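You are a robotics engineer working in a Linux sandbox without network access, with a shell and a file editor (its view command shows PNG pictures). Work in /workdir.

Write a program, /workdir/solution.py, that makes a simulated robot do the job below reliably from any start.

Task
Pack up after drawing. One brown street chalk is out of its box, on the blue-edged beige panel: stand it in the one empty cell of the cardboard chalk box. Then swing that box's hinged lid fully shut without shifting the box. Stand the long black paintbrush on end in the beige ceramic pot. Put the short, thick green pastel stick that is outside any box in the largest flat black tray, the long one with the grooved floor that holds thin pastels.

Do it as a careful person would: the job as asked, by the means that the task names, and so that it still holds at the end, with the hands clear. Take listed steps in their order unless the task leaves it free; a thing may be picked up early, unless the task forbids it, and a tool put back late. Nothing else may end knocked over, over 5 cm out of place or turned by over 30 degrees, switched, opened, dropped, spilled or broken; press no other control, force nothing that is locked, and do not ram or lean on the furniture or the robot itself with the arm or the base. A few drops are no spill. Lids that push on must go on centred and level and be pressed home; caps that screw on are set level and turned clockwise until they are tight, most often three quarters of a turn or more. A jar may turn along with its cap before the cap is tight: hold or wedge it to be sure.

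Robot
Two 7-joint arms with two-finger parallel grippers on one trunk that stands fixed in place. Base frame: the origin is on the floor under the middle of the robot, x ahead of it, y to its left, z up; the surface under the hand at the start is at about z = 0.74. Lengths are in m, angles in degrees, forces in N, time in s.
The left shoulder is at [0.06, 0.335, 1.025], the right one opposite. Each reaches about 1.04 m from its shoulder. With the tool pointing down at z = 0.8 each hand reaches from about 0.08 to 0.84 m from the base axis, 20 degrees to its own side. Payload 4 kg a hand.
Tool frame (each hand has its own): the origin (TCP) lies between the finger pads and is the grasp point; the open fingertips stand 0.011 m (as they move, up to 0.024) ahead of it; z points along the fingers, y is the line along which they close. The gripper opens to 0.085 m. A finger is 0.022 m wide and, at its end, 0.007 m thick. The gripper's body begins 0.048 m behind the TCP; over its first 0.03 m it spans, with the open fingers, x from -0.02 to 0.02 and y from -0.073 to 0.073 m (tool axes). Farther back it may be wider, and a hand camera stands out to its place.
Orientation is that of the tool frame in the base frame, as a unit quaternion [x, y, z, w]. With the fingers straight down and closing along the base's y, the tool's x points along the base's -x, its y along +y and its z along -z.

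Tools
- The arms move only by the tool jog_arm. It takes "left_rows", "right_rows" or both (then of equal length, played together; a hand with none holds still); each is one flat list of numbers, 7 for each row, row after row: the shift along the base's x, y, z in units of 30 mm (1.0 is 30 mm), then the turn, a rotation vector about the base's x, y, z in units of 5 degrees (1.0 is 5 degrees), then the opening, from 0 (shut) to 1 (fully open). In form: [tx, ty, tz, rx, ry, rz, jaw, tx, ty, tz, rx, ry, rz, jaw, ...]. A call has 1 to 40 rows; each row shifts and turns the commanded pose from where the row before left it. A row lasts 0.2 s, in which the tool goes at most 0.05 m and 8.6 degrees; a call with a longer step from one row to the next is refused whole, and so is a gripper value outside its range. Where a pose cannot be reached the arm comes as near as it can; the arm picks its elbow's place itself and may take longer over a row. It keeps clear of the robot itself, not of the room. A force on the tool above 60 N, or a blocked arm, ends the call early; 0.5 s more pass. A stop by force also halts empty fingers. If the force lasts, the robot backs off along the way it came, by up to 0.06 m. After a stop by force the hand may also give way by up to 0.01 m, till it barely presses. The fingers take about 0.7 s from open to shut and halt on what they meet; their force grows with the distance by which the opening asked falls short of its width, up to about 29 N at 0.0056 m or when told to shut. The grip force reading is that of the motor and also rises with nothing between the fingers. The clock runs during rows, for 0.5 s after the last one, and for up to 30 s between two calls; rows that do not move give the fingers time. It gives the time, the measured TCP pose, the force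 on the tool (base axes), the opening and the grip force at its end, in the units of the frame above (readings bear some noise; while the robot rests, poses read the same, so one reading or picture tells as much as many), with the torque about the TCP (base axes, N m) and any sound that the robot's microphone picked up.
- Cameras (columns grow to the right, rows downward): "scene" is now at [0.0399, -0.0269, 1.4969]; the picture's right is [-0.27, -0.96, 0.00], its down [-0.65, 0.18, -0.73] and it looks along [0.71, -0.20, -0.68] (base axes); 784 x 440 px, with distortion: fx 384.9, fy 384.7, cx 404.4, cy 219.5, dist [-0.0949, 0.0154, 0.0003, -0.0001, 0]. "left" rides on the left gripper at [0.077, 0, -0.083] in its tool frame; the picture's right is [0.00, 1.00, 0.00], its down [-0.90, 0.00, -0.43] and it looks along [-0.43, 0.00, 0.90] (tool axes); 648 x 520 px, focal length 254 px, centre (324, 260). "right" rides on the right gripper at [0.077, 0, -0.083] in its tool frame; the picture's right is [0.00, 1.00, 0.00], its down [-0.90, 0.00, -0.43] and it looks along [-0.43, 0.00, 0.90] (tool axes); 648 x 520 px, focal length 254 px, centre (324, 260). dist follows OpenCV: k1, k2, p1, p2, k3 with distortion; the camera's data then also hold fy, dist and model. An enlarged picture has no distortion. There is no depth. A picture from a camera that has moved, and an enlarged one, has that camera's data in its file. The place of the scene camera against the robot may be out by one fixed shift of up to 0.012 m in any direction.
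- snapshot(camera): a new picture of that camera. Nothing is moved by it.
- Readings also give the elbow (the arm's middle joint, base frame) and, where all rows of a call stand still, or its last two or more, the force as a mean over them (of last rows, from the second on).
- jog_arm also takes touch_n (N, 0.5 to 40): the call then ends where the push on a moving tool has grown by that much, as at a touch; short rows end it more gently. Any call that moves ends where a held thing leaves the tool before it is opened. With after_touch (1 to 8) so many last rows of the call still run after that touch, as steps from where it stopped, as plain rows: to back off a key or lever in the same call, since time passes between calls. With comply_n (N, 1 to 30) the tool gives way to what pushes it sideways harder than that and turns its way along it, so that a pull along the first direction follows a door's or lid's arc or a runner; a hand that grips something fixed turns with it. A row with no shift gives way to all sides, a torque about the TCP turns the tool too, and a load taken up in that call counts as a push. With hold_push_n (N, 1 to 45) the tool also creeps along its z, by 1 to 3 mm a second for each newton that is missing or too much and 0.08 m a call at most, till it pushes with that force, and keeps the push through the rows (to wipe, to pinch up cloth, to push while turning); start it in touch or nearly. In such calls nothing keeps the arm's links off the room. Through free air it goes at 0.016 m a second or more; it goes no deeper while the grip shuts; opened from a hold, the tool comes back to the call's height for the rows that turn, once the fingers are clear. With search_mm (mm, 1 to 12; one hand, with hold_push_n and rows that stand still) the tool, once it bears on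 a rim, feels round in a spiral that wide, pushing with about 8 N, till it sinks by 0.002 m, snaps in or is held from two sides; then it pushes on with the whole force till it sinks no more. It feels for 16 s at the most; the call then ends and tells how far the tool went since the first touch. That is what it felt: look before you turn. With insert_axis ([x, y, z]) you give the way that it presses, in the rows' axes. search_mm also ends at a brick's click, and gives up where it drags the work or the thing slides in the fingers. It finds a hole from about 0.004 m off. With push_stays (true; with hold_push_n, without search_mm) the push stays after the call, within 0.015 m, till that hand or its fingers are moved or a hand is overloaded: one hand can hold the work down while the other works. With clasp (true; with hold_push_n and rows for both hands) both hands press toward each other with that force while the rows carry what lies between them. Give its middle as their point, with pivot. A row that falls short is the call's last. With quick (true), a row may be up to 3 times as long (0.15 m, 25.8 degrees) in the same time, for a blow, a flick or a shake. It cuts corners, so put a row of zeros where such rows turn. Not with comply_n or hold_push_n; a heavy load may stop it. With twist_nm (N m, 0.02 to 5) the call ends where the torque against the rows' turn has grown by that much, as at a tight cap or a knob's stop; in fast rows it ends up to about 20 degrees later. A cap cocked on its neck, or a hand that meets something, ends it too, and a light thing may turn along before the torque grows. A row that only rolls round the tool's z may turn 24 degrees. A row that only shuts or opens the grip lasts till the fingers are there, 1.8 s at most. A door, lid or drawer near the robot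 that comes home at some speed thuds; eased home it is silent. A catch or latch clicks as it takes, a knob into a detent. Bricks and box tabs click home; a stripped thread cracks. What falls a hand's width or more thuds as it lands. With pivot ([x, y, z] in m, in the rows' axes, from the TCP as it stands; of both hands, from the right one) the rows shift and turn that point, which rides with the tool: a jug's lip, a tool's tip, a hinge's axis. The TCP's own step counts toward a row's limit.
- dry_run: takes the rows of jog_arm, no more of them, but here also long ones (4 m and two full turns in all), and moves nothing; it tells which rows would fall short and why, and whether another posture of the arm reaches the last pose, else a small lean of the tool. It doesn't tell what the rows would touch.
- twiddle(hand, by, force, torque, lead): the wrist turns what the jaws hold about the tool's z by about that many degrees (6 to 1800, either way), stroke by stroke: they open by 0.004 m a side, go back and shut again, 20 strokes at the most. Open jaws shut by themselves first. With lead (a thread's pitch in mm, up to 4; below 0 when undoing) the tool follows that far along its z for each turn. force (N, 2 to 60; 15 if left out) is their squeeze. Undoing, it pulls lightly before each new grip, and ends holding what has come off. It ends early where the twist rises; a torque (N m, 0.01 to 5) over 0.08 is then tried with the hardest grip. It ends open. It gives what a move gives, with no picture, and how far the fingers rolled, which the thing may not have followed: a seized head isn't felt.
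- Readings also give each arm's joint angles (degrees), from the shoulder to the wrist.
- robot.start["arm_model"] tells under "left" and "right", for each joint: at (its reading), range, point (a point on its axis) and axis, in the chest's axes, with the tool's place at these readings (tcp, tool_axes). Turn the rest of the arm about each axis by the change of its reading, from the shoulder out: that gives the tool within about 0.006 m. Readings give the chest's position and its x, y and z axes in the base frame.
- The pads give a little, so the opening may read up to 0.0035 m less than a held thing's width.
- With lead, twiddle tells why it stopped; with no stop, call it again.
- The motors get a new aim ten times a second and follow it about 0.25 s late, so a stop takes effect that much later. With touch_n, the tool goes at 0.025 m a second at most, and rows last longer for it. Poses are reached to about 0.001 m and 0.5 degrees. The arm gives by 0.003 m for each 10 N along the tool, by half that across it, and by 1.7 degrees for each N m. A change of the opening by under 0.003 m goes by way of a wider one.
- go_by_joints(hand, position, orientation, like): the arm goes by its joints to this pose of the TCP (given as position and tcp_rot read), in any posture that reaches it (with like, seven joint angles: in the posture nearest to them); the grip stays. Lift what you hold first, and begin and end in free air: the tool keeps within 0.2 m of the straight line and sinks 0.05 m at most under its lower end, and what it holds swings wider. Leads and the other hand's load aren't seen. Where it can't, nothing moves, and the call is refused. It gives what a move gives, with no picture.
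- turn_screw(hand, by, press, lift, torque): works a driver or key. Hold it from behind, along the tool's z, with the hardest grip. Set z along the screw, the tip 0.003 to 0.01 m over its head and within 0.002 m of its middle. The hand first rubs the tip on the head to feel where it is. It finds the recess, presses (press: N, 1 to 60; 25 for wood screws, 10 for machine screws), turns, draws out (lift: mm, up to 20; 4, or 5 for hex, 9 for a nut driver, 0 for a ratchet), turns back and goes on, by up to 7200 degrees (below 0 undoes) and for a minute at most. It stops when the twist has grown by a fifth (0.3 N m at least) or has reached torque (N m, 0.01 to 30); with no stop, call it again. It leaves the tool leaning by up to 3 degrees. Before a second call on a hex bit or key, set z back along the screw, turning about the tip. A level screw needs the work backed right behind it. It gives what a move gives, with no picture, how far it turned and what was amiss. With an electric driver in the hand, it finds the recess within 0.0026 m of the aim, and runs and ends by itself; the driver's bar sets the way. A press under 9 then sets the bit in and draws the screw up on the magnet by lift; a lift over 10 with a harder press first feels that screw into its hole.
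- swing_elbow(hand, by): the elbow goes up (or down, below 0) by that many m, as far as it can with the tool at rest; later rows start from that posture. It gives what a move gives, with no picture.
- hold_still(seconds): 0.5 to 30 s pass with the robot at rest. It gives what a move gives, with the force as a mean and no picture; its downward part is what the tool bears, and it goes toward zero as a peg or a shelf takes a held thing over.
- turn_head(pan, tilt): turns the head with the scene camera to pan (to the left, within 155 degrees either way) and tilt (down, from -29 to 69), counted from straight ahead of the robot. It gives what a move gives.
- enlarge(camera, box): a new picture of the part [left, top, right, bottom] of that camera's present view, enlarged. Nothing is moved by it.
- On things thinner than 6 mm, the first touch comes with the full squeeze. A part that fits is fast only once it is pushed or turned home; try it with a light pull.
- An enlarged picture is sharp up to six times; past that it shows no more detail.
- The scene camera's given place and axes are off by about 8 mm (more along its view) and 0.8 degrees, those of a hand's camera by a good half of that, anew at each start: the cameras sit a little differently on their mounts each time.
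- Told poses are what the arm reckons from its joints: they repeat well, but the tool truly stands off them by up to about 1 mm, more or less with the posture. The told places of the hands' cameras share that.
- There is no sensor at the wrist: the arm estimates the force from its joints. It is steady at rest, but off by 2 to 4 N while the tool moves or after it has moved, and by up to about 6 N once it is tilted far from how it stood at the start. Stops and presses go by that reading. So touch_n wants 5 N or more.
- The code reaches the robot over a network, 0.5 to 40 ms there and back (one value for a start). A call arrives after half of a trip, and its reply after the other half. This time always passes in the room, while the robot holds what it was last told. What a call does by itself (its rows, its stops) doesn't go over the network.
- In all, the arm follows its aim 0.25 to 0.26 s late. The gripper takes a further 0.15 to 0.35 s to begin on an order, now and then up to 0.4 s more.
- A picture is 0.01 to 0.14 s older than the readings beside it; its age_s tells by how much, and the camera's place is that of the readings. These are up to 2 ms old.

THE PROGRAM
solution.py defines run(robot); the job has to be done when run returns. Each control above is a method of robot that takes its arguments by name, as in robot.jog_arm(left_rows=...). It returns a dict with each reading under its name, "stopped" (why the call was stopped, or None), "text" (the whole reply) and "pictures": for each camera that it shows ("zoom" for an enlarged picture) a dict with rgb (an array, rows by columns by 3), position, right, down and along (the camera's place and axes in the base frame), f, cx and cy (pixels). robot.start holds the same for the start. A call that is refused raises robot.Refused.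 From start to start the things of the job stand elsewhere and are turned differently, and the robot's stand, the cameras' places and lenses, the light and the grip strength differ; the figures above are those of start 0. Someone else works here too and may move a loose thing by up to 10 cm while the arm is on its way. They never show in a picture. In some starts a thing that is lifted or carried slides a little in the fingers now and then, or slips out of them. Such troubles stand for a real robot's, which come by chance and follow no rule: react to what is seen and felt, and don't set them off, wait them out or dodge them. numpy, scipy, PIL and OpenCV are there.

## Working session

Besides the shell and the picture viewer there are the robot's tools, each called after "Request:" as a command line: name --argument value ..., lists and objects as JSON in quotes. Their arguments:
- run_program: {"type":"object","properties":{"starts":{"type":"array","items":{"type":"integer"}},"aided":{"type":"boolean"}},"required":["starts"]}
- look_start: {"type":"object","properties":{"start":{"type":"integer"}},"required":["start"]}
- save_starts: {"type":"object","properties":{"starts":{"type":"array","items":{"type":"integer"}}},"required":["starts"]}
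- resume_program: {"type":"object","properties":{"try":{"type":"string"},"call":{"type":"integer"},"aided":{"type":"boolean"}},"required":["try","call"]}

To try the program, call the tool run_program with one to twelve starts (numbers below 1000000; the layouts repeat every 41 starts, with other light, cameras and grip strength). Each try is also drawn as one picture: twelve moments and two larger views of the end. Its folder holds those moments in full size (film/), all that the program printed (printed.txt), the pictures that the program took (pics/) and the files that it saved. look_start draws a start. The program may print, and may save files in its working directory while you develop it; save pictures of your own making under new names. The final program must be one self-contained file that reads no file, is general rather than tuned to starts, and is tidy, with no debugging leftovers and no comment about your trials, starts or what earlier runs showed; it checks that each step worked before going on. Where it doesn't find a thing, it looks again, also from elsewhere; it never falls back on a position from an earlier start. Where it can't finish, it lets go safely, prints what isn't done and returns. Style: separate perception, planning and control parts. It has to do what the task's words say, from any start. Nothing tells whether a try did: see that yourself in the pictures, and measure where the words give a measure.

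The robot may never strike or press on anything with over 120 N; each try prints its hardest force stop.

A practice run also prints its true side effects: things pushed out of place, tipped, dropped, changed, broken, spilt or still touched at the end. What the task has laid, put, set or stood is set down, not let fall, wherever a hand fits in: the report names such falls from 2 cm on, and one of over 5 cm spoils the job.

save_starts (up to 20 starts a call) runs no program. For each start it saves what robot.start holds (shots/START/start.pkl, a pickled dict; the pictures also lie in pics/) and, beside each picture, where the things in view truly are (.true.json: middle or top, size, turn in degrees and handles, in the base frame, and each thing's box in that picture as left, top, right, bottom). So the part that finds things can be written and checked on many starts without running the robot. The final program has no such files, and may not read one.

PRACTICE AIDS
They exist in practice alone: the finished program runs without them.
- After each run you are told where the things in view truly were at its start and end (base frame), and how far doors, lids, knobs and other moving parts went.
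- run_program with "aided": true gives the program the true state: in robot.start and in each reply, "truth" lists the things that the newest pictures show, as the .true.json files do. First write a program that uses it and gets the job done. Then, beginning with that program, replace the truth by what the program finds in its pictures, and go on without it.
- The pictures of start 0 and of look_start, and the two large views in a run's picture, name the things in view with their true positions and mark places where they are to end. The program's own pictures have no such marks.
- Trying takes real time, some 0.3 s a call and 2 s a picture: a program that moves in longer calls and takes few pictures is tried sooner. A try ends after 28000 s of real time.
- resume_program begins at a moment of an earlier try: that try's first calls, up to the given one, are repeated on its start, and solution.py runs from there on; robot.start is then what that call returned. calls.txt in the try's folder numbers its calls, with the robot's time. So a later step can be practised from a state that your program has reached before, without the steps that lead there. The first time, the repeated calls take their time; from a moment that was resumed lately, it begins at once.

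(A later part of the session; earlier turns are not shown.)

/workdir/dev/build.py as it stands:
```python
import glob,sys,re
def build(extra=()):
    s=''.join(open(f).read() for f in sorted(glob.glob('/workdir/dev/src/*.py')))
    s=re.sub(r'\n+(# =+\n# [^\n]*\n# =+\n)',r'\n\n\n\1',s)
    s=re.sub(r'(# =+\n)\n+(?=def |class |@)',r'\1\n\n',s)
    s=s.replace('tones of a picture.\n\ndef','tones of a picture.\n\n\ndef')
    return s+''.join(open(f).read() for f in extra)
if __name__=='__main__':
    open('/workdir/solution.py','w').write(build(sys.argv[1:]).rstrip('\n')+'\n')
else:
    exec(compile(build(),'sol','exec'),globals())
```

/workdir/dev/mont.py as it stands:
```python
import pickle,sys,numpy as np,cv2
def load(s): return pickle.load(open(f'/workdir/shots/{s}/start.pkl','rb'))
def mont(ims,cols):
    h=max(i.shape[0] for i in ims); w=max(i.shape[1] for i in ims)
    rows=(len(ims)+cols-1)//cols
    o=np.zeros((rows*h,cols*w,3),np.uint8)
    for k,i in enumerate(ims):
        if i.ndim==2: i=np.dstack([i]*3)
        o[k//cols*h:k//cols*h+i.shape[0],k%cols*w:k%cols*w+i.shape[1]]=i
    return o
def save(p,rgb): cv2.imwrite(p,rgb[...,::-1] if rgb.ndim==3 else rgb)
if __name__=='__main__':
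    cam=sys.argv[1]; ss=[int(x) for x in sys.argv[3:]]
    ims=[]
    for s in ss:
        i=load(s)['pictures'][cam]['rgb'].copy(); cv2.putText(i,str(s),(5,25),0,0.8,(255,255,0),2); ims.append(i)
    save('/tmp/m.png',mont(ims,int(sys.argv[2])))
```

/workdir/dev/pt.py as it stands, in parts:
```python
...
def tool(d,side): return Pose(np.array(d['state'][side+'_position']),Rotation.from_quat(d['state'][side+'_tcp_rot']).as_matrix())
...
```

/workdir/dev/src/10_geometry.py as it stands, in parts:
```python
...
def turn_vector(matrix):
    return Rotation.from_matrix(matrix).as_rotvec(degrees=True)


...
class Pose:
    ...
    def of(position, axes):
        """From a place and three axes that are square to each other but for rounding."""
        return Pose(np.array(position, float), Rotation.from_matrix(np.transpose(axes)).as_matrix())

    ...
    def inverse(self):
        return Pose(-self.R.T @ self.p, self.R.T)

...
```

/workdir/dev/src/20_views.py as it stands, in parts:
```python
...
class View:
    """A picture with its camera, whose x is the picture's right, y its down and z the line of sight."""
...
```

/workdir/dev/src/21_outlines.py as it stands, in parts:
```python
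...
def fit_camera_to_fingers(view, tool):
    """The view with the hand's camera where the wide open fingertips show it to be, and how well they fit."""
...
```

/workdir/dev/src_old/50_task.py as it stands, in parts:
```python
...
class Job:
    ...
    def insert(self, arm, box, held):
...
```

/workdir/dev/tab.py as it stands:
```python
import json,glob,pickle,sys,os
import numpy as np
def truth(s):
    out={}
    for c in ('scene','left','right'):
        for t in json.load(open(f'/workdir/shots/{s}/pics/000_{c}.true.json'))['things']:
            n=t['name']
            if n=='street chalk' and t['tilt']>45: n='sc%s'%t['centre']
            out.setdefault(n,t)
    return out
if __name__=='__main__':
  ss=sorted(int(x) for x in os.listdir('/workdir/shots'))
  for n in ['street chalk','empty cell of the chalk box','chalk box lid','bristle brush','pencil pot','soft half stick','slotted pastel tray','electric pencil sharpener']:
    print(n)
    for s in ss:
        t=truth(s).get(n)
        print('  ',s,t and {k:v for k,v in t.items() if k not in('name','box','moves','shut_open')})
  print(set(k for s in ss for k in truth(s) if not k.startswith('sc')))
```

```bash
cd /workdir/runs; ls 031_start40/pics | grep png | tr '\n' ' '; echo; echo; ls 031_start37/pics | grep png | tr '\n' ' '; echo; cat ../dev/pk.py; cat ../dev/pt.py; cat ../dev/spy.py; ls ../dev
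```

```text
000_left.png 000_right.png 000_scene.png 006_scene.png 007_scene.png 008_scene.png 009_zoom.png 010_scene.png 011_zoom.png 016_left.png 023_zoom.png 024_zoom.png 031_left.png 035_left.png 039_left.png 050_left.png 058_left.png 062_left.png 065_left.png 072_zoom.png 073_zoom.png 076_zoom.png 077_zoom.png 096_scene.png 097_zoom.png 110_scene.png 111_zoom.png 112_scene.png 113_zoom.png 114_scene.png 115_zoom.png 116_zoom.png 121_right.png 126_right.png 132_right.png 138_right.png 141_scene.png 142_zoom.png 143_scene.png 144_zoom.png 145_scene.png 146_zoom.png 147_zoom.png 151_right.png 157_right.png 162_right.png 168_right.png 171_scene.png 172_zoom.png 173_scene.png 174_zoom.png 175_scene.png 176_zoom.png 177_zoom.png 181_right.png 187_right.png 192_right.png 198_right.png 201_scene.png 202_zoom.png 203_scene.png 204_zoom.png 205_scene.png 206_zoom.png 207_zoom.png 211_right.png 217_right.png 222_right.png 228_right.png 231_scene.png 232_zoom.png 233_scene.png 234_zoom.png 235_scene.png 236_zoom.png 237_zoom.png 241_right.png 247_right.png 252_right.png 257_right.png 261_scene.png 262_zoom.png 263_scene.png 264_zoom.png 265_scene.png 266_zoom.png 267_zoom.png 268_zoom.png 269_zoom.png 273_right.png 278_right.png 284_right.png 289_right.png 292_scene.png 293_zoom.png 294_scene.png 295_zoom.png 296_scene.png 297_zoom.png 298_zoom.png 299_zoom.png 300_zoom.png 301_zoom.png 305_right.png 310_right.png 316_right.png 321_right.png 324_scene.png 325_zoom.png 326_scene.png 327_zoom.png 328_scene.png 329_zoom.png 330_zoom.png 331_zoom.png 332_zoom.png 336_right.png 341_right.png 346_right.png 352_right.png 355_scene.png 356_zoom.png 357_scene.png 358_zoom.png 359_scene.png 360_zoom.png 361_zoom.png 362_zoom.png 363_zoom.png 367_right.png 372_right.png 377_right.png 383_right.png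 386_scene.png 387_zoom.png 388_scene.png 389_zoom.png 390_scene.png 391_zoom.png 392_zoom.png 393_zoom.png 394_zoom.png 395_zoom.png 399_right.png 404_right.png 409_right.png 415_right.png 418_scene.png 419_zoom.png 

000_left.png 000_right.png 000_scene.png 006_scene.png 007_scene.png 008_scene.png 009_zoom.png 010_scene.png 011_zoom.png 016_left.png 023_zoom.png 024_zoom.png 031_left.png 037_left.png 041_left.png 044_left.png 056_left.png 064_left.png 068_left.png 071_left.png 078_zoom.png 079_zoom.png 082_zoom.png 083_zoom.png 102_scene.png 103_zoom.png 116_scene.png 117_zoom.png 118_scene.png 119_zoom.png 120_scene.png 121_zoom.png 122_zoom.png 127_right.png 132_zoom.png 133_zoom.png 140_right.png 144_right.png 148_scene.png 149_zoom.png 150_scene.png 151_zoom.png 152_scene.png 153_zoom.png 154_zoom.png 159_zoom.png 161_zoom.png 167_right.png 171_right.png 176_right.png 182_right.png 190_right.png 193_right.png 198_right.png 204_right.png 211_right.png 215_right.png 220_right.png 225_right.png 233_right.png 236_right.png 242_right.png 247_right.png 255_right.png 258_right.png 263_right.png 269_right.png 276_right.png 279_right.png 285_right.png 290_right.png 298_right.png 301_right.png 306_right.png 311_right.png 317_scene.png 318_zoom.png 319_scene.png 320_zoom.png 321_scene.png 322_zoom.png 323_zoom.png 328_zoom.png 329_zoom.png 335_right.png 339_right.png 344_right.png 349_right.png 357_right.png 360_right.png 365_right.png 370_right.png 378_right.png 381_right.png 386_right.png 391_right.png 399_right.png 402_right.png 407_right.png 412_right.png 420_right.png 423_right.png 428_right.png 433_right.png 441_right.png 444_right.png 449_right.png 454_right.png 461_right.png 465_right.png 470_right.png 475_right.png 480_scene.png 481_zoom.png 482_scene.png 483_zoom.png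 484_scene.png 485_zoom.png 486_zoom.png 491_zoom.png 492_zoom.png 498_right.png 501_right.png 506_right.png 512_right.png 519_right.png 522_right.png 527_right.png 532_right.png 540_right.png 543_right.png 548_right.png 553_right.png 560_right.png 564_right.png 569_right.png 574_right.png 581_right.png 584_right.png 589_right.png 595_right.png 602_right.png 605_right.png 610_right.png 615_right.png 623_right.png 626_right.png 631_right.png 636_right.png 641_scene.png 642_zoom.png 643_scene.png 644_zoom.png 645_scene.png 646_zoom.png 647_zoom.png 652_zoom.png 653_zoom.png 659_right.png 662_right.png 667_right.png 672_right.png 680_right.png 683_right.png 688_right.png 693_right.png 700_right.png 703_right.png 708_right.png 713_right.png 721_right.png 724_right.png 729_right.png 734_right.png 741_right.png 744_right.png 749_right.png 755_right.png 762_right.png 765_right.png 770_right.png 775_right.png 782_right.png 785_right.png 790_right.png 796_right.png 801_scene.png 802_zoom.png 803_scene.png 804_zoom.png 805_scene.png 806_zoom.png 807_zoom.png 808_zoom.png 809_zoom.png 810_zoom.png 815_right.png 818_right.png 821_right.png 831_scene.png 832_zoom.png 
import pickle,sys,glob,cv2,numpy as np
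def rd(p):
    d=pickle.load(open(p,'rb')); d['pic']['rgb']=np.ascontiguousarray(cv2.imdecode(d['pic'].pop('png'),1)[...,::-1]); return d
if __name__=='__main__':
    sys.path.insert(0,'/workdir/dev'); from mont import mont
    cols,W=int(sys.argv[1]),int(sys.argv[2]); ims=[]
    for p in sys.argv[3:]:
        i=rd(p)['pic']['rgb'][...,::-1]; k=W/i.shape[1]
        i=cv2.resize(i,None,fx=k,fy=k,interpolation=cv2.INTER_AREA if k<1 else cv2.INTER_CUBIC); cv2.putText(i,'/'.join(p.split('/')[-2:])[:-4],(4,14),0,0.5,(0,255,255),1); ims.append(i)
    cv2.imwrite('/tmp/m.png',mont(ims,cols))
import sys,glob,time; sys.path.insert(0,'/workdir/dev')
import build as B; build=B; globals().update({k:v for k,v in vars(build).items() if not k.startswith('__')})
from pk import rd; from mont import mont,save
np.set_printoptions(suppress=True,precision=4,linewidth=200)
def tbox(d):
    e=d['T']['empty cell of the chalk box']; b=Box(Pose(np.zeros(3),turn(UP*e['yaw'])),d['T']['chalk box lid']['now'],(1,0))
    c=np.array(e['top']); nom=np.array([0.6412,0.1780,0])+np.round(d['sh']/0.0177)*0.01768*[1,1,0]
    if np.linalg.norm((c-nom)[:2])<0.0012: c=nom
    b.pose.p=(c-b.cell_point(0))*[1,1,0]; return b
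def tool(d,side): return Pose(np.array(d['state'][side+'_position']),Rotation.from_quat(d['state'][side+'_tcp_rot']).as_matrix())
def dots(im,pix,col,k=1,r=1.2):
    for u,v in pix:
        if abs(u)<5000 and abs(v)<5000: cv2.circle(im,(int(round(((u+.5)*k-.5)*16)),int(round(((v+.5)*k-.5)*16))),int(r*16),col,-1,cv2.LINE_AA,4)
def big(v,k): return cv2.resize(v.rgb,None,fx=k,fy=k,interpolation=cv2.INTER_CUBIC)
def files(pat): return sorted(glob.glob('/workdir/runs/'+pat+'.pkl'))
from tab import truth
from mont import load
def shot(s,cam='scene'):
    st=load(s); T=truth(s); sh=np.array(T['chalk box lid']['pivot'])-[0.691,0.0865,0.816]; sh[2]=0
    return dict(pic=st['pictures'][cam],T=T,now=T,sh=sh,state=st)
def trod(d,name):
    n,L,r={'chalk':('street chalk',CHALK_LENGTH,CHALK_RADIUS),'brush':('bristle brush',.22,.006),'stick':('soft half stick',.038,.007)}[name]
    t=d['T'][n]; c=np.array(t['centre']); c[2]=t['foot_top_z'][0]+r
    return Rod(c,level(t['yaw']),L,r)
def short(f): return f.split('runs/')[1][:-4].replace('start','s')
PD=DESK_GRID.points(DESK_Z)[::5,::5].reshape(-1,3)
def off_box(view,box,grid,z):
    pts=np.vstack([box.corners(0.004),box.corners(0.004)*[1,1,0]+UP*DESK_Z,box.lid_point(np.array([-.078,.078]),LID_LENGTH,box.lid_angle)])
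    hull=cv2.convexHull(view.project(pts).astype(np.float32)); m=np.ones(view.rgb.shape[:2],np.uint8); cv2.fillConvexPoly(m,np.rint(hull).astype(np.int32),0)
    return view.sample(grid.points(z),m)>0
def err(r,t,per=180):
    if r is None: return 'NONE'
    e=(r.centre-t.centre)*1000; return f"{e@t.axis:5.1f} {e@np.cross(t.axis,UP):5.1f} {wrapped(heading_of(r.axis)-heading_of(t.axis),per):5.1f}"
def rundir(f): return f.split('runs/')[1].split('/')[0]
_dc={}
def prep(f):
    """view with desk colour and finger calibration from the run's other pictures"""
    d=rd(f); v=View.of(d['pic']); cam='left' if '_left' in f else 'right' if '_right' in f else 'scene'; k=(rundir(f),cam)
    if k not in _dc:
        d0=rd(files(k[0]+f'/0[0-2]_start_{cam}')[0] if cam!='scene' else files(k[0]+'/04_sur*')[0]); v0=View.of(d0['pic']); fix=Pose(np.zeros(3),np.eye(3))
        if cam=='scene': desk=desk_colour(v0,PD)
        else:
            desk=desk_colour(v0,(Grid.over(.45,.75,-.15,.15,.01).points(.74)+d0['sh']*[1,1,0]).reshape(-1,3))
            w,share=fit_camera_to_fingers(v0,tool(d0,cam))
            if cam=='left':
                d1=rd(files(k[0]+'/10_rod*')[0]); v0=View.of(d1['pic']); w,share=fit_camera_to_fingers(v0,tool(d1,cam))
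            fix=v0.camera.inverse()@w.camera; print(k,'share',round(share,2),(fix.p*1000).round(1))
        _dc[k]=desk,fix
    v.desk=_dc[k][0]; v.camera=v.camera@_dc[k][1]; return d,v
_fx={}
def reg(f):
    d,v=prep(f); k=rundir(f)
    if k not in _fx:
        d0,v0=prep(files(k+'/04_sur*')[0]); b=find_open_box(v0,Grid.around([0.65,0.13],0.2,0.002)); v2,b2,sh=fit_box(v0,b,SCENE_CAMERA_SPREAD)
        _fx[k]=v0.camera.inverse()@tbox(d0).pose@b2.pose.inverse()@v2.camera
    return d,replace(v,camera=v.camera@_fx[k])
def seen(f):
    d=rd(f); v=View.of(d['pic']); side='left' if '_left' in f else 'right' if '_right' in f else None
    if side and int(rundir(f)[:3])>=21:
        d0=rd(files(rundir(f)+'/0[0-2]_start_'+side)[0]); v.camera=tool(d,side)@tool(d0,side).inverse()@View.of(d0['pic']).camera
    if d.get('fix'): v=replace(v,camera=v.camera@Pose(*d['fix']),desk=d['desk'])
    return d,v
def chains(s=0):
    st=load(s); chest=Pose(np.array(st['chest position']),np.array(st['chest axes']).T)
    return [Chain(st['arm_model'][h],chest) for h in('left','right')]


# ---- development logging ----
import pickle, time, functools, traceback
np.set_printoptions(suppress=True, precision=4, linewidth=220)
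class Spy:
    def __init__(s, robot):
        s._r=robot; s.n=0; s.calls=0; s.T={}; s.now={}; s.sh=None; s.tag='start'; s.state=robot.start; s.f=open('log.txt','w'); s.depth=0; s.last={}
        s.note(robot.start,'all')
    def __getattr__(s,name):
        f=getattr(s._r,name)
        if name in('start','Refused'): return f
        def g(**kw):
            s.calls+=1; r=f(**kw)
            if name in('snapshot','enlarge'): s.note(r,kw['camera'])
            else:
                s.state=r
                if r['stopped']: s.log('STOP',r['stopped'][:110])
                if 'thud' in r['text'] or 'click' in r['text']: s.log('SOUND',[l for l in r['text'].split('\n') if 'thud' in l or 'click' in l])
            return r
        return g
    def log(s,*a): print(f"[{s.state['t']:.0f} c{s.calls} p{s.n}]",' '*s.depth,*a,file=s.f,flush=True)
    def note(s,r,cam):
        T=r.get('truth',[]); now={}
        for t in T:
            if s.sh is None and t['name']=='chalk box lid': s.sh=(np.array(t['pivot'])-[0.691,0.0865,0.816])*[1,1,0]
        for t in T:
            n=t['name']; c=np.array(t.get('centre',t.get('top'))); sh=np.zeros(3) if s.sh is None else s.sh
            if n=='street chalk' and t['tilt']>80 and c[2]<0.783 and np.linalg.norm((c-sh)[:2]-[0.641,0.178])>0.012 and np.linalg.norm((c-sh)[:2]-[0.65,0.127])<0.09: continue
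            if n=='soft half stick' and min(np.linalg.norm((c-sh)[:2]-q) for q in([0.686,-0.233],[0.791,0.033]))<0.012: continue
            now.setdefault(n,t)
        s.T.update(now); s.now=now
        for n,t in now.items():
            v=(t.get('centre',t.get('top')),t.get('yaw'),t.get('tilt'),t.get('now'))
            if v!=s.last.get(n):
                s.last[n]=v; extra=''
                for side in('left','right'):
                    P=Pose(np.array(s.state[side+'_position']),Rotation.from_quat(s.state[side+'_tcp_rot']).as_matrix())
                    if np.linalg.norm(P.p-v[0])<0.08: extra=f"tool{(P.inverse().apply(v[0])*1000).round(1)} dip{angle_between(P.R[:,2],UP)-90:.1f} w{s.state[side+'_width']}"
                s.log('TRUE',n,*[x for x in v if x is not None],extra)
        for k,p in r['pictures'].items():
            p=dict(p); p['png']=cv2.imencode('.png',p.pop('rgb')[...,::-1],[cv2.IMWRITE_PNG_COMPRESSION,1])[1]
            name=f"{s.n:02d}_{s.tag}_{cam if cam!='all' else k}{'Z' if k=='zoom' else ''}"; s.n+=1
            c=CAMS.get(cam)
            pickle.dump(dict(pic=p,now=now,T=dict(s.T),sh=s.sh,fix=c and (c.fix.p,c.fix.R),desk=c and c.desk,state={k:v for k,v in s.state.items() if k not in('pictures','truth','text')}),open(name+'.pkl','wb'))
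CAMS={}
def brief(x):
    if isinstance(x,Rod) and x.length>0.2 and abs(x.centre[2])<0.2: return f"Held({x.centre} pitch{np.degrees(np.arcsin(-x.axis[2])):.1f} yaw{np.degrees(x.axis[1]):.1f})"
    if isinstance(x,Rod): return f"Rod({x.centre} h{heading_of(x.axis):.1f} t{x.tilt:.1f})"
    if isinstance(x,Box): return f"Box({x.pose.p[:2]} h{heading_of(x.back):.2f} lid{x.lid_angle} {x.empty_cell})"
    if isinstance(x,Transfer): g=x.grasp; return f"Grasp({g.skew},{g.dip},{g.camera_up},{g.station:.3f}) j{x.entry_joints.round()} goal{x.goal.p}"
    if isinstance(x,View): return 'V'
    if isinstance(x,Pose): return f"P{x.p}"
    if isinstance(x,Arm): return x.side
    if isinstance(x,(tuple,list)): return '('+', '.join(map(brief,x[:6]))+')'
    if isinstance(x,(float,np.floating)): return f"{x:.3f}"
    return str(x)
def run(robot):
    spy=Spy(robot); G=globals()
    def wrap(f,name,tag):
        def g(*a,**k):
            old=spy.tag
            if tag: spy.tag=name
            spy.depth+=1; t0=time.process_time()
            try: r=f(*a,**k)
            except Failed as e: spy.log(name,'FAILED',e); raise
            finally: spy.depth-=1; spy.tag=old
            dt=time.process_time()-t0
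            spy.log(name,'->',brief(r),f'cpu{dt:.0f}' if dt>3 else ''); return r
        return g
    for n in 'seek_box seek_pot pot_near seek_rod seek_tray_spot'.split(): G[n]=wrap(G[n],n,True)
    for n in 'fit_box fit_chalk fit_camera_to_fingers measure_lying measure_lid empty_cells black_in_pot measure_held_brush plan_transfer find_tray_spot'.split(): G[n]=wrap(G[n],n,False)
    for c,ns in((Eyes,'survey calibrate inspect_box chalk_at_box box_is_full lid_is_shut measure_pot brush_at_pot brush_is_in_pot stick_is_in_tray'),(Job,'look_at_rod straddle insert_chalk stand_chalk shut_lid stand_brush put_stick'),(Mover,'pick_up lower set_down')):
        for n in ns.split(): setattr(c,n,wrap(getattr(c,n),n,True))
    follow=Arm.follow
    def fol(self,poses,touch=None):
        poses=list(poses); r=follow(self,poses,touch)
        if touch: spy.log('guarded',r,'miss',((self.pose.p-poses[-1].p)*1000).round(1),'at',self.pose.p,'w',self.width)
        return r
    Arm.follow=fol
    job=Job(spy); CAMS.update({c.name:c for c in(job.eyes.head,*job.eyes.hands.values())})
    try: job.run()
    except Exception: traceback.print_exc(); print(traceback.format_exc()[-1200:])
    spy.log('END',{k:v for k,v in vars(job.scene).items() if k not in('clutter','box')})
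    print('robot time',spy.state['t'],'calls',spy.calls,'pictures',spy.n)
aided.py
base.py
build.py
ed.py
exp1.py
exp2.py
exp3.py
exp4.py
m.py
mont.py
movetest.py
pk.py
plantest.py
pt.py
res_brush.py
s.sh
spy.py
src
src_before_tidy
src_old
t.py
t1.py
t2.py
t3.py
tab.py
```

```bash
cd /workdir/runs; cat > ../dev/pm.py <<'E'
import sys
from PIL import Image, ImageDraw
cols,w=int(sys.argv[1]),int(sys.argv[2]); files=sys.argv[3:]
ims=[Image.open(f).convert('RGB') for f in files]
ims=[im.resize((w,round(im.height*w/im.width)),Image.LANCZOS) for im in ims]
h=max(im.height for im in ims)
M=Image.new('RGB',(cols*w,h*((len(ims)+cols-1)//cols)))
for i,(im,f) in enumerate(zip(ims,files)):
    ImageDraw.Draw(im).text((3,3),f.split('/')[-1],fill=(255,255,0)); M.paste(im,((i%cols)*w,(i//cols)*h))
M.save('/tmp/m.png')
E
cd 031_start40/pics; python3 ../../../dev/pm.py 3 640 016_left.png 121_right.png 126_right.png 132_right.png 138_right.png 000_right.png
```

```text
(no output)
```

View /tmp/m.png

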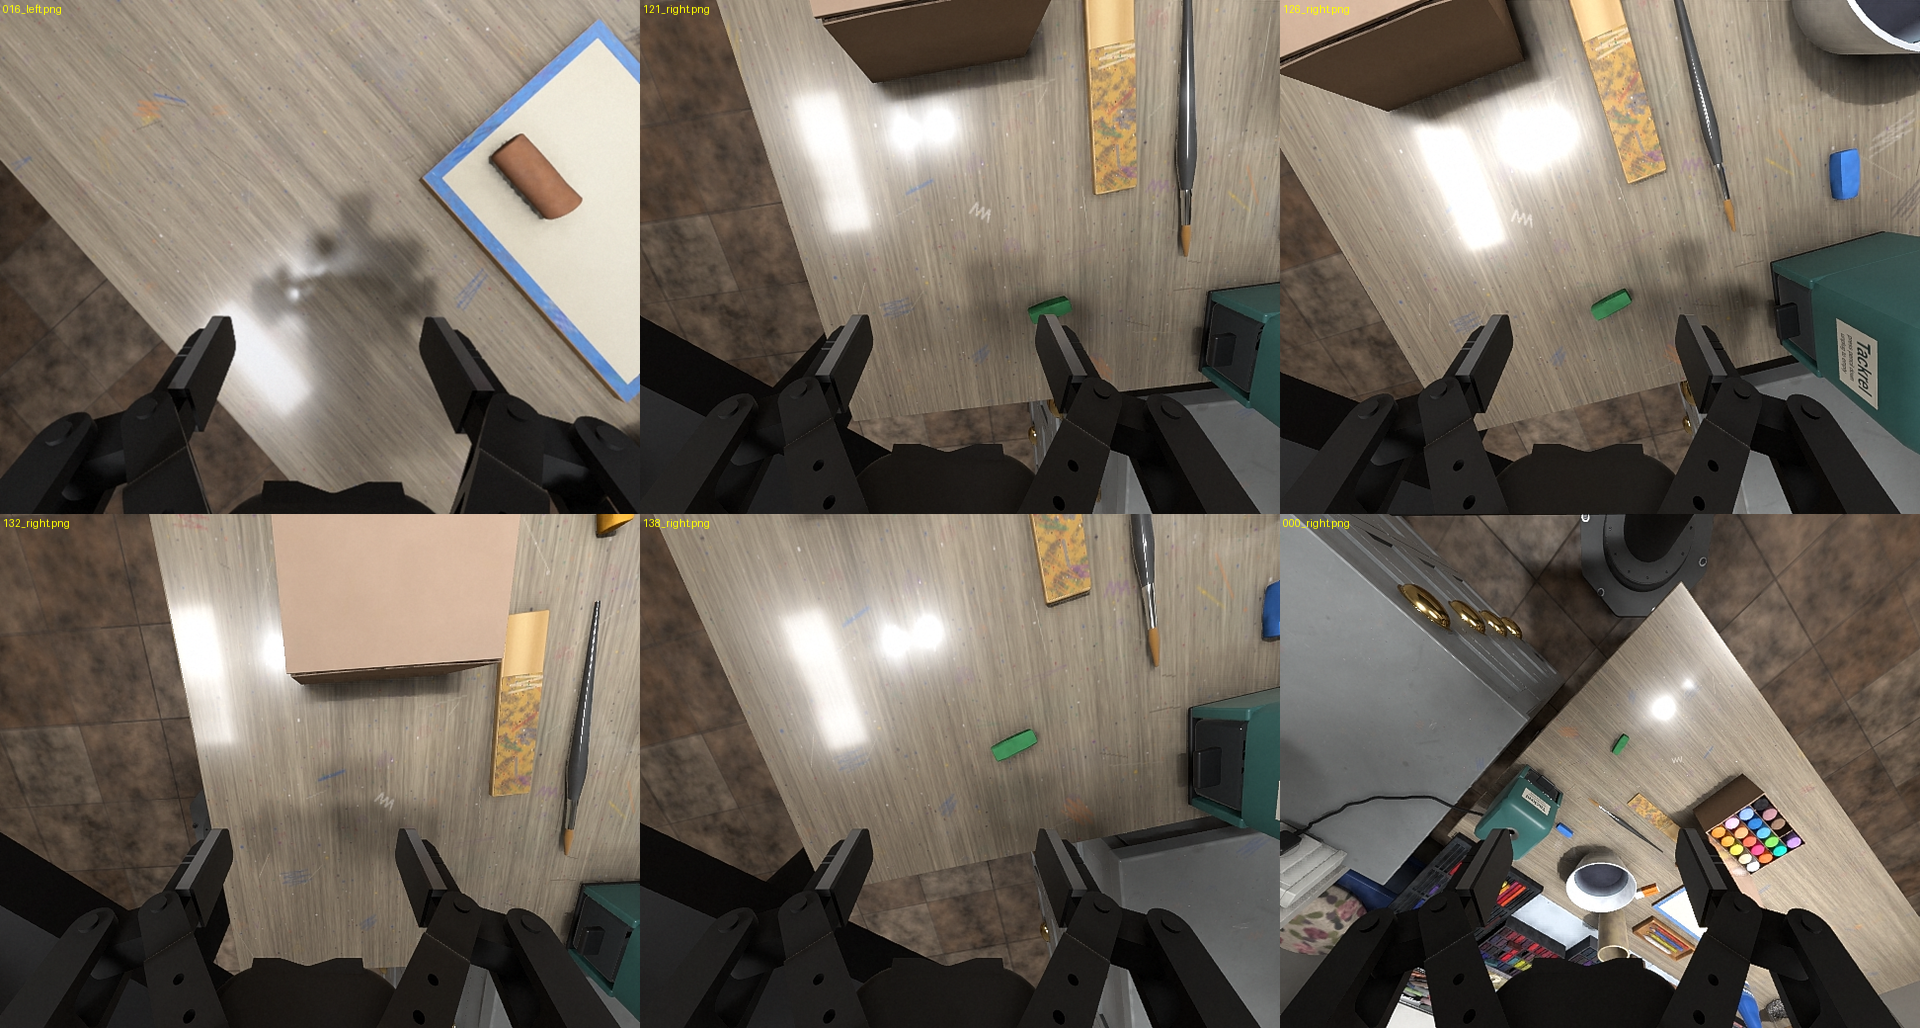

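```bash
cd /workdir/dev; cat ../runs/031_start40/pics/121_right.json; echo; cat ../runs/031_start40/pics/000_right.json; echo; cat ../runs/031_start40/pics/000_left.json; echo
cat > cal.py <<'E'
from pt import *
import json
def pic(p):
    j=json.load(open(p+'.json')); j['rgb']=np.ascontiguousarray(cv2.imread(p+'.png')[...,::-1]); return j
E
python3 - <<'E'
import sys; sys.path.insert(0,'/workdir/dev')
from cal import *
print(pic('/workdir/runs/031_start40/pics/121_right').keys())
E
ls ../shots | head -50 | tr '\n' ' '; cat mont.py
```

```text
{"position": [0.5225, 0.0104, 0.9485], "right": [0.6008, -0.7994, -0.0028], "down": [-0.7704, -0.58, 0.2649], "along": [-0.2134, -0.1571, -0.9643], "f": 254.1, "cx": 324.0, "cy": 260.0, "age_s": 0.036}
{"position": [0.3583, -0.1577, 1.1594], "right": [-0.0006, 1.0, 0.0023], "down": [0.9028, -0.0004, 0.4299], "along": [0.4299, 0.0023, -0.9028], "f": 254.1, "cx": 324.0, "cy": 260.0, "age_s": 0.023}
{"position": [0.2674, 0.152, 1.2483], "right": [-0.0003, 1.0, 0.0022], "down": [0.903, -0.0006, 0.4296], "along": [0.4296, 0.0021, -0.903], "f": 254.1, "cx": 324.0, "cy": 260.0, "age_s": 0.03}
dict_keys(['position', 'right', 'down', 'along', 'f', 'cx', 'cy', 'age_s', 'rgb'])
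0 1 10 11 12 13 14 15 16 17 18 19 2 20 21 22 23 24 25 26 27 28 29 3 4 5 6 7 8 9 import pickle,sys,numpy as np,cv2
def load(s): return pickle.load(open(f'/workdir/shots/{s}/start.pkl','rb'))
def mont(ims,cols):
    h=max(i.shape[0] for i in ims); w=max(i.shape[1] for i in ims)
    rows=(len(ims)+cols-1)//cols
    o=np.zeros((rows*h,cols*w,3),np.uint8)
    for k,i in enumerate(ims):
        if i.ndim==2: i=np.dstack([i]*3)
        o[k//cols*h:k//cols*h+i.shape[0],k%cols*w:k%cols*w+i.shape[1]]=i
    return o
def save(p,rgb): cv2.imwrite(p,rgb[...,::-1] if rgb.ndim==3 else rgb)
if __name__=='__main__':
    cam=sys.argv[1]; ss=[int(x) for x in sys.argv[3:]]
    ims=[]
    for s in ss:
        i=load(s)['pictures'][cam]['rgb'].copy(); cv2.putText(i,str(s),(5,25),0,0.8,(255,255,0),2); ims.append(i)
    save('/tmp/m.png',mont(ims,int(sys.argv[2])))
```

Request:
save_starts --starts '[30,31,32,33,34,35,36,37,38,39,40,100,101,102,103,104,105,106,107,108]'

```text
shots/30: start.pkl, pics/000_scene.true.json, pics/000_right.true.json, pics/000_left.true.json
shots/31: start.pkl, pics/000_scene.true.json, pics/000_right.true.json, pics/000_left.true.json
shots/32: start.pkl, pics/000_scene.true.json, pics/000_right.true.json, pics/000_left.true.json
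shots/33: start.pkl, pics/000_scene.true.json, pics/000_right.true.json, pics/000_left.true.json
shots/34: start.pkl, pics/000_scene.true.json, pics/000_right.true.json, pics/000_left.true.json
shots/35: start.pkl, pics/000_scene.true.json, pics/000_right.true.json, pics/000_left.true.json
shots/36: start.pkl, pics/000_scene.true.json, pics/000_right.true.json, pics/000_left.true.json
shots/37: start.pkl, pics/000_scene.true.json, pics/000_right.true.json, pics/000_left.true.json
shots/38: start.pkl, pics/000_scene.true.json, pics/000_right.true.json, pics/000_left.true.json
shots/39: start.pkl, pics/000_scene.true.json, pics/000_right.true.json, pics/000_left.true.json
shots/40: start.pkl, pics/000_scene.true.json, pics/000_right.true.json, pics/000_left.true.json
shots/100: start.pkl, pics/000_scene.true.json, pics/000_right.true.json, pics/000_left.true.json
shots/101: start.pkl, pics/000_scene.true.json, pics/000_right.true.json, pics/000_left.true.json
shots/102: start.pkl, pics/000_scene.true.json, pics/000_right.true.json, pics/000_left.true.json
shots/103: start.pkl, pics/000_scene.true.json, pics/000_right.true.json, pics/000_left.true.json
shots/104: start.pkl, pics/000_scene.true.json, pics/000_right.true.json, pics/000_left.true.json
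shots/105: start.pkl, pics/000_scene.true.json, pics/000_right.true.json, pics/000_left.true.json
shots/106: start.pkl, pics/000_scene.true.json, pics/000_right.true.json, pics/000_left.true.json
shots/107: start.pkl, pics/000_scene.true.json, pics/000_right.true.json, pics/000_left.true.json
shots/108: start.pkl, pics/000_scene.true.json, pics/000_right.true.json, pics/000_left.true.json
```

```bash
cd /workdir/dev; cat > cal2.py <<'E'
from cal import *
import os
for s in sorted(int(x) for x in os.listdir('/workdir/shots')):
    st=load(s); line=f'{s:3d}'
    for side in('left','right'):
        T=tool({'state':st},side); v=View.of(st['pictures'][side]); m=T.inverse()@v.camera
        w,share=fit_camera_to_fingers(v,T); f=v.camera.inverse()@w.camera
        line+=f"  {side} told{(m.p*1000).round(1)} f{v.focal[0]:.0f} sh{share:.2f} fix{(f.p*1000).round(1)} r{turn_vector(f.R).round(1)}"
    print(line)
E
python3 cal2.py 2>&1 | sed 's/  */ /g'
```

```text
 0 left told[ 77.1 -0.2 -82.7] f254 sh0.91 fix[-2.2 1.3 4.9] r[-0.1 0.1 0.1] right told[ 75.4 0.8 -82.6] f254 sh0.53 fix[ 3.7 4.5 15.2] r[-0. -0. -0.]
 1 left told[ 76.8 -0.2 -82.9] f254 sh0.90 fix[ 2.5 -1.6 7.7] r[-0.1 -0. -0.1] right told[ 78.3 0.1 -82.7] f254 sh0.82 fix[-3.6 0. -6.9] r[-0. 0. 0.1]
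 2 left told[ 76.7 -0.2 -82.9] f254 sh0.98 fix[-2.6 -5.9 1.8] r[-0.1 -0. 0. ] right told[ 77.4 -1.5 -82.5] f254 sh0.77 fix[-1.4 -1.9 1.1] r[-0.1 -0.1 -0.2]
 3 left told[ 77. 0. -83.1] f254 sh0.93 fix[6.9 2.7 6.3] r[-0.1 0. -0. ] right told[ 76.9 -1.4 -82.5] f254 sh0.85 fix[ 5.1 -7.2 4.9] r[-0. -0. -0.1]
 4 left told[ 76.8 -0. -83. ] f254 sh0.90 fix[-2.4 0.3 -2.1] r[-0.1 0.1 -0. ] right told[ 78.7 -0.4 -82.7] f254 sh0.46 fix[1.6 4.6 7. ] r[-0. -0. 0.]
 5 left told[ 76.9 -0. -82.7] f254 sh0.90 fix[ 1. 0.6 -5. ] r[ 0. -0.1 0. ] right told[ 75.5 -1.2 -82.4] f254 sh0.77 fix[ 1.1 -2.6 -2.2] r[-0. 0. 0.]
 6 left told[ 76.8 -0.3 -83.2] f254 sh0.90 fix[ 0.3 -1.1 -3. ] r[-0. -0. -0.2] right told[ 78. 0.7 -82.6] f254 sh0.76 fix[-3.1 1.6 -0.3] r[ 0. 0. -0.]
 7 left told[ 76.6 0.1 -83. ] f254 sh0.89 fix[5.9 1.4 0.8] r[-0.1 0.1 0.2] right told[ 75.5 0.8 -82.5] f254 sh0.72 fix[-3.3 -3.7 -2.8] r[-0. 0. 0.1]
 8 left told[ 76.8 0.1 -83. ] f254 sh0.90 fix[-1.4 0.3 2.6] r[-0. 0.1 0.3] right told[ 78.2 0.7 -82.7] f254 sh0.51 fix[4.3 5.9 6.1] r[ 0. 0. -0.]
 9 left told[ 76.9 0.1 -83. ] f254 sh0.90 fix[-4.9 -0.8 1.1] r[-0. -0. 0.] right told[ 78.1 0.8 -82.7] f254 sh0.65 fix[2. 0.3 6.8] r[-0. 0.1 0.3]
 10 left told[ 76.7 -0.1 -83.1] f254 sh0.91 fix[-2.6 -2.1 -1.2] r[-0. 0. 0.1] right told[ 76.8 1.2 -82.9] f254 sh0.48 fix[ 0.8 7.3 11.8] r[-0. 0. 0.]
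 11 left told[ 77. 0.2 -82.9] f254 sh0.90 fix[-0.1 0.5 6.3] r[-0.1 -0. -0. ] right told[ 75.2 -0.8 -82.3] f254 sh0.48 fix[ 4.9 -0.3 8.9] r[-0. 0. -0.]
 12 left told[ 76.8 0.1 -83.1] f254 sh0.97 fix[-0.5 2.1 10.6] r[-0.1 -0.1 -0.4] right told[ 78.8 -0.6 -82.5] f254 sh0.51 fix[ 7.8 5.8 18.3] r[ 0. -0. -0.1]
 13 left told[ 76.7 -0.4 -82.9] f254 sh0.96 fix[-1.1 -3.5 3.5] r[-0.1 0. -0.1] right told[ 77.1 1.2 -83.1] f254 sh0.61 fix[-5.7 -1.6 2.8] r[-0. -0. -0.]
 14 left told[ 76.9 0.1 -83.2] f254 sh0.94 fix[ 0.1 -0.3 3.2] r[-0.1 -0. -0.2] right told[ 75.7 1.3 -82.4] f254 sh0.89 fix[-3. -2.4 0.1] r[-0. 0.1 0.2]
 15 left told[ 76.8 -0.3 -82.9] f254 sh0.90 fix[ 2.2 -0.1 -7.9] r[-0. 0. 0.1] right told[ 75.5 -0.6 -82.9] f254 sh0.58 fix[ 0.2 -2.6 1.8] r[-0. -0. -0.1]
 16 left told[ 77.1 0. -83.1] f254 sh0.88 fix[ 0.2 1.6 -8.7] r[-0. -0.2 -0.4] right told[ 77. -1.7 -82.6] f254 sh0.79 fix[-1.1 -1.7 -4. ] r[-0. -0. -0.]
 17 left told[ 76.5 -0.1 -82.9] f254 sh0.90 fix[-3.1 2.2 -0.9] r[-0.1 -0.1 0.1] right told[ 78.4 -0.3 -82.4] f254 sh0.51 fix[ 2.2 0.5 12. ] r[0. 0.1 0. ]
 18 left told[ 76.7 -0.1 -83. ] f254 sh0.91 fix[-0.5 -1.4 5.4] r[-0.1 0.1 0.2] right told[ 76.7 1.2 -82.5] f254 sh0.48 fix[1.3 1.6 9.4] r[ 0. -0. 0.]
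 19 left told[ 76.9 0. -83.1] f254 sh0.93 fix[ 1. -5. 2.8] r[0. 0.2 0.4] right told[ 76. 1.5 -82.2] f254 sh0.88 fix[-3.1 -3.4 2.7] r[-0.1 -0. -0.1]
 20 left told[ 76.7 0. -82.6] f254 sh0.94 fix[ 3.3 -2.5 -0.2] r[-0.1 0.1 0.2] right told[ 76.1 -1.1 -82.7] f254 sh0.74 fix[ 9.5 -1. -3. ] r[-0.1 -0. -0. ]
 21 left told[ 77.2 -0.1 -82.9] f254 sh0.96 fix[ 2. -3.8 -2.4] r[-0.1 0.1 0.1] right told[ 77.9 0.7 -82.7] f254 sh0.78 fix[-1.9 0.7 -7.4] r[-0. 0.1 0.1]
 22 left told[ 77. 0.4 -82.8] f254 sh0.90 fix[-1.6 0.7 1.7] r[-0.1 0.1 0.1] right told[ 74.1 -0.9 -78.6] f254 sh0.52 fix[10.5 9.8 12. ] r[-0. -0. -0.1]
 23 left told[ 76.7 -0.3 -83.1] f254 sh0.96 fix[-1.5 0.5 5. ] r[-0.1 -0.2 -0.4] right told[ 77.7 1.4 -82.5] f254 sh0.85 fix[ 3.2 -0.2 6.5] r[-0. 0.1 0.2]
 24 left told[ 76.8 0.2 -82.8] f254 sh0.87 fix[ 0.6 -1.6 0.7] r[-0. -0.1 -0.1] right told[ 74.8 0.1 -82.4] f254 sh0.74 fix[-0.9 -3.2 -0.8] r[ 0. -0.1 -0.2]
 25 left told[ 77.2 -0.1 -82.8] f254 sh0.91 fix[ 3.3 4.5 -2.4] r[-0.1 -0.1 -0.4] right told[ 76.8 1.6 -82.5] f254 sh0.77 fix[ 0.7 -1. -4.7] r[-0. 0.1 0.2]
 26 left told[ 76.9 0. -82.9] f254 sh0.92 fix[ 0.6 0.2 -5.6] r[-0. 0. 0.] right told[ 78.1 -1.1 -82.5] f254 sh0.92 fix[-3.2 1.3 2.8] r[-0. 0. 0.1]
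 27 left told[ 76.6 -0.3 -82.7] f254 sh0.93 fix[ 3.5 -2.6 2.5] r[-0. -0.1 -0.2] right told[ 78.4 -0.8 -82.6] f254 sh0.55 fix[ 2.2 -8.2 -2.2] r[-0. -0.1 -0.1]
 28 left told[ 76.8 0. -82.7] f254 sh0.98 fix[ 3.8 2.5 -9.5] r[-0. -0. -0.2] right told[ 75.8 -1. -82.6] f254 sh0.52 fix[ 3.1 -1.4 0.7] r[ 0. 0. -0.]
 29 left told[ 76.7 -0.2 -83.1] f254 sh0.93 fix[-0.2 -1.4 -1.9] r[-0. -0.1 -0.2] right told[ 77. 1.8 -82.4] f254 sh0.57 fix[-6.7 -7.3 -0.3] r[ 0. -0. -0.]
 30 left told[ 76.8 0.3 -83. ] f254 sh0.88 fix[ 1.4 -2. 6.5] r[-0. 0.2 0.4] right told[ 78.1 1. -82.4] f254 sh0.85 fix[ 2.5 -1.4 2. ] r[-0. -0. -0.]
 31 left told[ 76.7 -0.2 -83.1] f254 sh0.90 fix[-1.6 -1.9 6.6] r[-0. -0. 0.] right told[ 75.9 -0.9 -82.6] f254 sh0.57 fix[ 7.7 4.8 14.9] r[ 0. 0. -0.]
 32 left told[ 76.9 -0. -82.9] f254 sh0.91 fix[ 1.4 -5.8 10. ] r[-0. -0.1 -0.1] right told[ 77.2 -1.7 -82.7] f254 sh0.68 fix[ 2.8 1.4 -4.3] r[-0. 0.1 0.2]
 33 left told[ 76.9 -0.3 -83. ] f254 sh0.90 fix[0.3 4.4 5.2] r[-0.1 -0. -0.1] right told[ 75.8 0.2 -82.9] f254 sh0.88 fix[-2.2 -0.6 -7.6] r[ 0. 0. -0.]
 34 left told[ 77.2 -0.1 -82.8] f254 sh0.94 fix[ 0.5 3.1 -0.9] r[-0.1 -0. 0.1] right told[ 75.3 0.8 -82.9] f254 sh0.76 fix[ 1.9 -0.4 0.5] r[-0.1 0.1 0.2]
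 35 left told[ 76.9 0. -83.4] f254 sh0.92 fix[-0.5 4.3 0.2] r[-0.1 0.1 0.3] right told[ 78.3 -1.5 -82.4] f254 sh0.88 fix[ 1.1 -0.4 -2.8] r[-0. -0.1 -0.2]
 36 left told[ 77.1 -0. -83.2] f254 sh0.91 fix[-1.9 1.6 1.2] r[-0.1 0. 0.1] right told[ 75.5 1.3 -82.7] f254 sh0.73 fix[-2.3 0.3 -3.1] r[-0.1 -0.1 -0.3]
 37 left told[ 76.8 -0.4 -82.8] f254 sh0.90 fix[-1. -3.1 5.4] r[ 0. -0. 0.1] right told[ 77.1 1.5 -82.4] f254 sh0.76 fix[-2.9 0.2 -1. ] r[-0. 0.1 0.2]
 38 left told[ 77.1 -0.1 -82.9] f254 sh0.90 fix[-0.4 -0.6 9.4] r[-0.1 0.2 0.3] right told[ 78. 0.9 -82.6] f254 sh0.48 fix[3.1 3. 7.5] r[0. 0.1 0.2]
 39 left told[ 76.8 -0.2 -83.1] f254 sh0.93 fix[ 1.5 -0.6 4.7] r[-0.1 0. -0.2] right told[ 78.2 1.4 -82.3] f254 sh0.60 fix[ 3.7 1.8 10.3] r[-0. -0. -0.1]
 40 left told[ 76.8 -0.2 -83. ] f254 sh0.90 fix[-3.2 -5.7 4. ] r[-0. -0.2 -0.2] right told[ 73.3 0.8 -76.2] f254 sh0.55 fix[10. 0.3 7.9] r[ 0. -0. -0.1]
100 left told[ 77.1 -0.1 -82.8] f254 sh0.91 fix[ 7.9 -1.9 6.6] r[-0.1 0.2 0.3] right told[ 75.8 -0.7 -82.7] f254 sh0.85 fix[-0.1 -1.6 -4.2] r[-0. -0. -0.]
101 left told[ 77.1 -0.1 -83.1] f254 sh0.89 fix[-1.2 -2.5 0.5] r[-0. -0. 0.] right told[ 79.1 1.1 -80.8] f254 sh0.80 fix[-1.4 8. -4.6] r[-0. 0.1 0.3]
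102 left told[ 76.7 -0.2 -83.2] f254 sh1.00 fix[-1.9 0.8 -4.5] r[ 0. -0.1 -0.2] right told[ 76.6 1.7 -82.5] f254 sh0.46 fix[ 3.3 5.2 16.8] r[-0. 0. 0.]
103 left told[ 77.2 0.4 -82.6] f254 sh0.98 fix[-2. -1.3 5.9] r[-0.1 -0.2 -0.3] right told[ 75.6 -1.1 -82.5] f254 sh0.57 fix[ 0.5 -6.3 -1.5] r[-0.1 -0.1 -0.1]
104 left told[ 76.6 -0.1 -83. ] f254 sh0.91 fix[ 0.1 -3.3 7.2] r[-0. 0.1 0.4] right told[ 78.6 0.9 -82.4] f254 sh0.86 fix[0.9 2.4 1.7] r[-0. 0. -0.]
105 left told[ 76.8 -0.3 -83. ] f254 sh0.93 fix[-4.3 1.7 2. ] r[-0.1 0. 0.3] right told[ 75.9 1. -82.6] f254 sh0.78 fix[-2.7 -1.2 5.5] r[-0. 0.1 0.2]
106 left told[ 77.1 0.3 -82.6] f254 sh0.98 fix[ 1.7 4.6 -5.1] r[-0.1 -0. -0.1] right told[ 76.8 -1.3 -82.8] f254 sh0.81 fix[-0. -2.4 11.4] r[-0. 0.1 0.1]
107 left told[ 76.6 -0.2 -83.1] f254 sh0.98 fix[ 0.9 -6.1 -0.5] r[-0.1 0. -0. ] right told[ 77.8 -1.2 -82.6] f254 sh0.82 fix[4. 0.1 8.7] r[-0.1 0. 0.1]
108 left told[ 76.6 -0. -83.1] f254 sh0.99 fix[-1.3 3.5 -6.3] r[-0.1 0.1 0.2] right told[ 78.2 -0.8 -82.6] f254 sh0.89 fix[ 2.5 -0.1 -7.4] r[-0.1 0. 0.1]
```

```bash
cd /workdir/dev; cat > cal3.py <<'E'
from cal import *
st=load(0); M=tool({'state':st},'left').inverse()@View.of(st['pictures']['left']).camera; M=Pose(np.array([.077,0,-.083]),M.R)
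st=load(40); M40=tool({'state':st},'right').inverse()@View.of(st['pictures']['right']).camera
print(turn_vector(M.R.T@M40.R), st['right_position'], st['right_width'], st['right_joint angles'], st['right_ft_force'])
for n in ('121','126','132','138','151'):
    v=View.of(pic(f'/workdir/runs/031_start40/pics/{n}_right')); T=v.camera@M.inverse()
    for name,mm in (('nominal',M),('start',M40)):
        u=replace(v,camera=T@mm); w,share=fit_camera_to_fingers(u,T); f=u.camera.inverse()@w.camera
        print(n,name,round(share,2),(f.p*1000).round(1),'true mount',((T.inverse()@w.camera).p*1000).round(1))
E
python3 cal3.py; grep -h "fit_camera_to_fingers" ../runs/02[5-9]_start*/log.txt | awk '{print $NF}' | tr -d ')' | sort -n | tr '\n' ' '
```

```text
[-0.1095  0.1323  0.1514] [0.4316, -0.1585, 1.0832] 0.0851 [-6.7, 18.2, -43.8, 83.1, 12.5, 83.6, 143.1] [0.0, 0.0, 0.0]
121 nominal 0.87 [  3.   -8.3 -11.4] true mount [ 89.4   3.  -89.7]
121 start 0.48 [-6.4 -0.3  5.7] true mount [ 71.1  -5.6 -70.9]
126 nominal 0.91 [  2.9  -8.3 -11.3] true mount [ 89.3   2.9 -89.7]
126 start 0.52 [-6.3 -0.3  5.7] true mount [ 71.1  -5.5 -70.9]
132 nominal 0.56 [ 2.5 13.8 16.9] true mount [ 57.3   2.6 -73.7]
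132 start 0.57 [ 1.8 13.4  8.8] true mount [ 57.4   2.6 -74. ]
138 nominal 0.88 [  3.   -8.3 -11.4] true mount [ 89.4   3.  -89.7]
138 start 0.49 [-6.3 -0.3  5.6] true mount [ 71.1  -5.5 -71. ]
151 nominal 0.88 [  3.   -8.3 -11.4] true mount [ 89.4   3.  -89.8]
151 start 0.44 [-6.4 -0.3  5.7] true mount [ 71.1  -5.6 -70.9]
0.790 0.815 0.839 0.847 0.863 0.863 0.863 0.863 0.871 0.871 0.871 0.871 0.879 0.879 0.879 0.879 0.879 0.879 0.879 0.887 0.887 0.887 0.887 0.887 0.887 0.903 0.976 0.984 0.984 0.984 0.984 0.984 0.984 0.984 0.984 0.984 0.984 0.984 0.984 0.992 0.992 0.992 0.992 0.992 0.992 0.992 0.992 0.992 0.992 0.992 0.992 1.000 
```

```bash
cd /workdir/runs/031_start37/pics; python3 ../../../dev/pm.py 4 480 122_zoom.png 144_right.png 154_zoom.png 323_zoom.png 167_right.png 171_right.png 176_right.png 182_right.png 190_right.png 193_right.png 198_right.png 204_right.png; sed -n 135,165p ../calls.txt | tr '\n' ';'
```

```text
135 292.9 s go_by_joints;136 294.7 s jog_arm;137 295.7 s hold_still;138 295.7 s snapshot;139 300.9 s jog_arm;140 302.0 s hold_still;141 302.0 s snapshot;142 307.1 s jog_arm;143 308.2 s jog_arm;144 309.0 s jog_arm;145 310.0 s hold_still;146 310.0 s snapshot;147 315.4 s jog_arm;148 316.6 s jog_arm;149 317.3 s jog_arm;150 318.3 s hold_still;151 318.4 s snapshot;152 323.7 s jog_arm;153 324.9 s jog_arm;154 330.7 s jog_arm;155 331.5 s go_by_joints;156 333.3 s jog_arm;157 334.3 s hold_still;158 334.3 s snapshot;159 339.4 s jog_arm;160 340.5 s hold_still;161 340.5 s snapshot;162 346.1 s jog_arm;163 347.3 s jog_arm;164 348.0 s jog_arm;165 349.1 s hold_still;
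```

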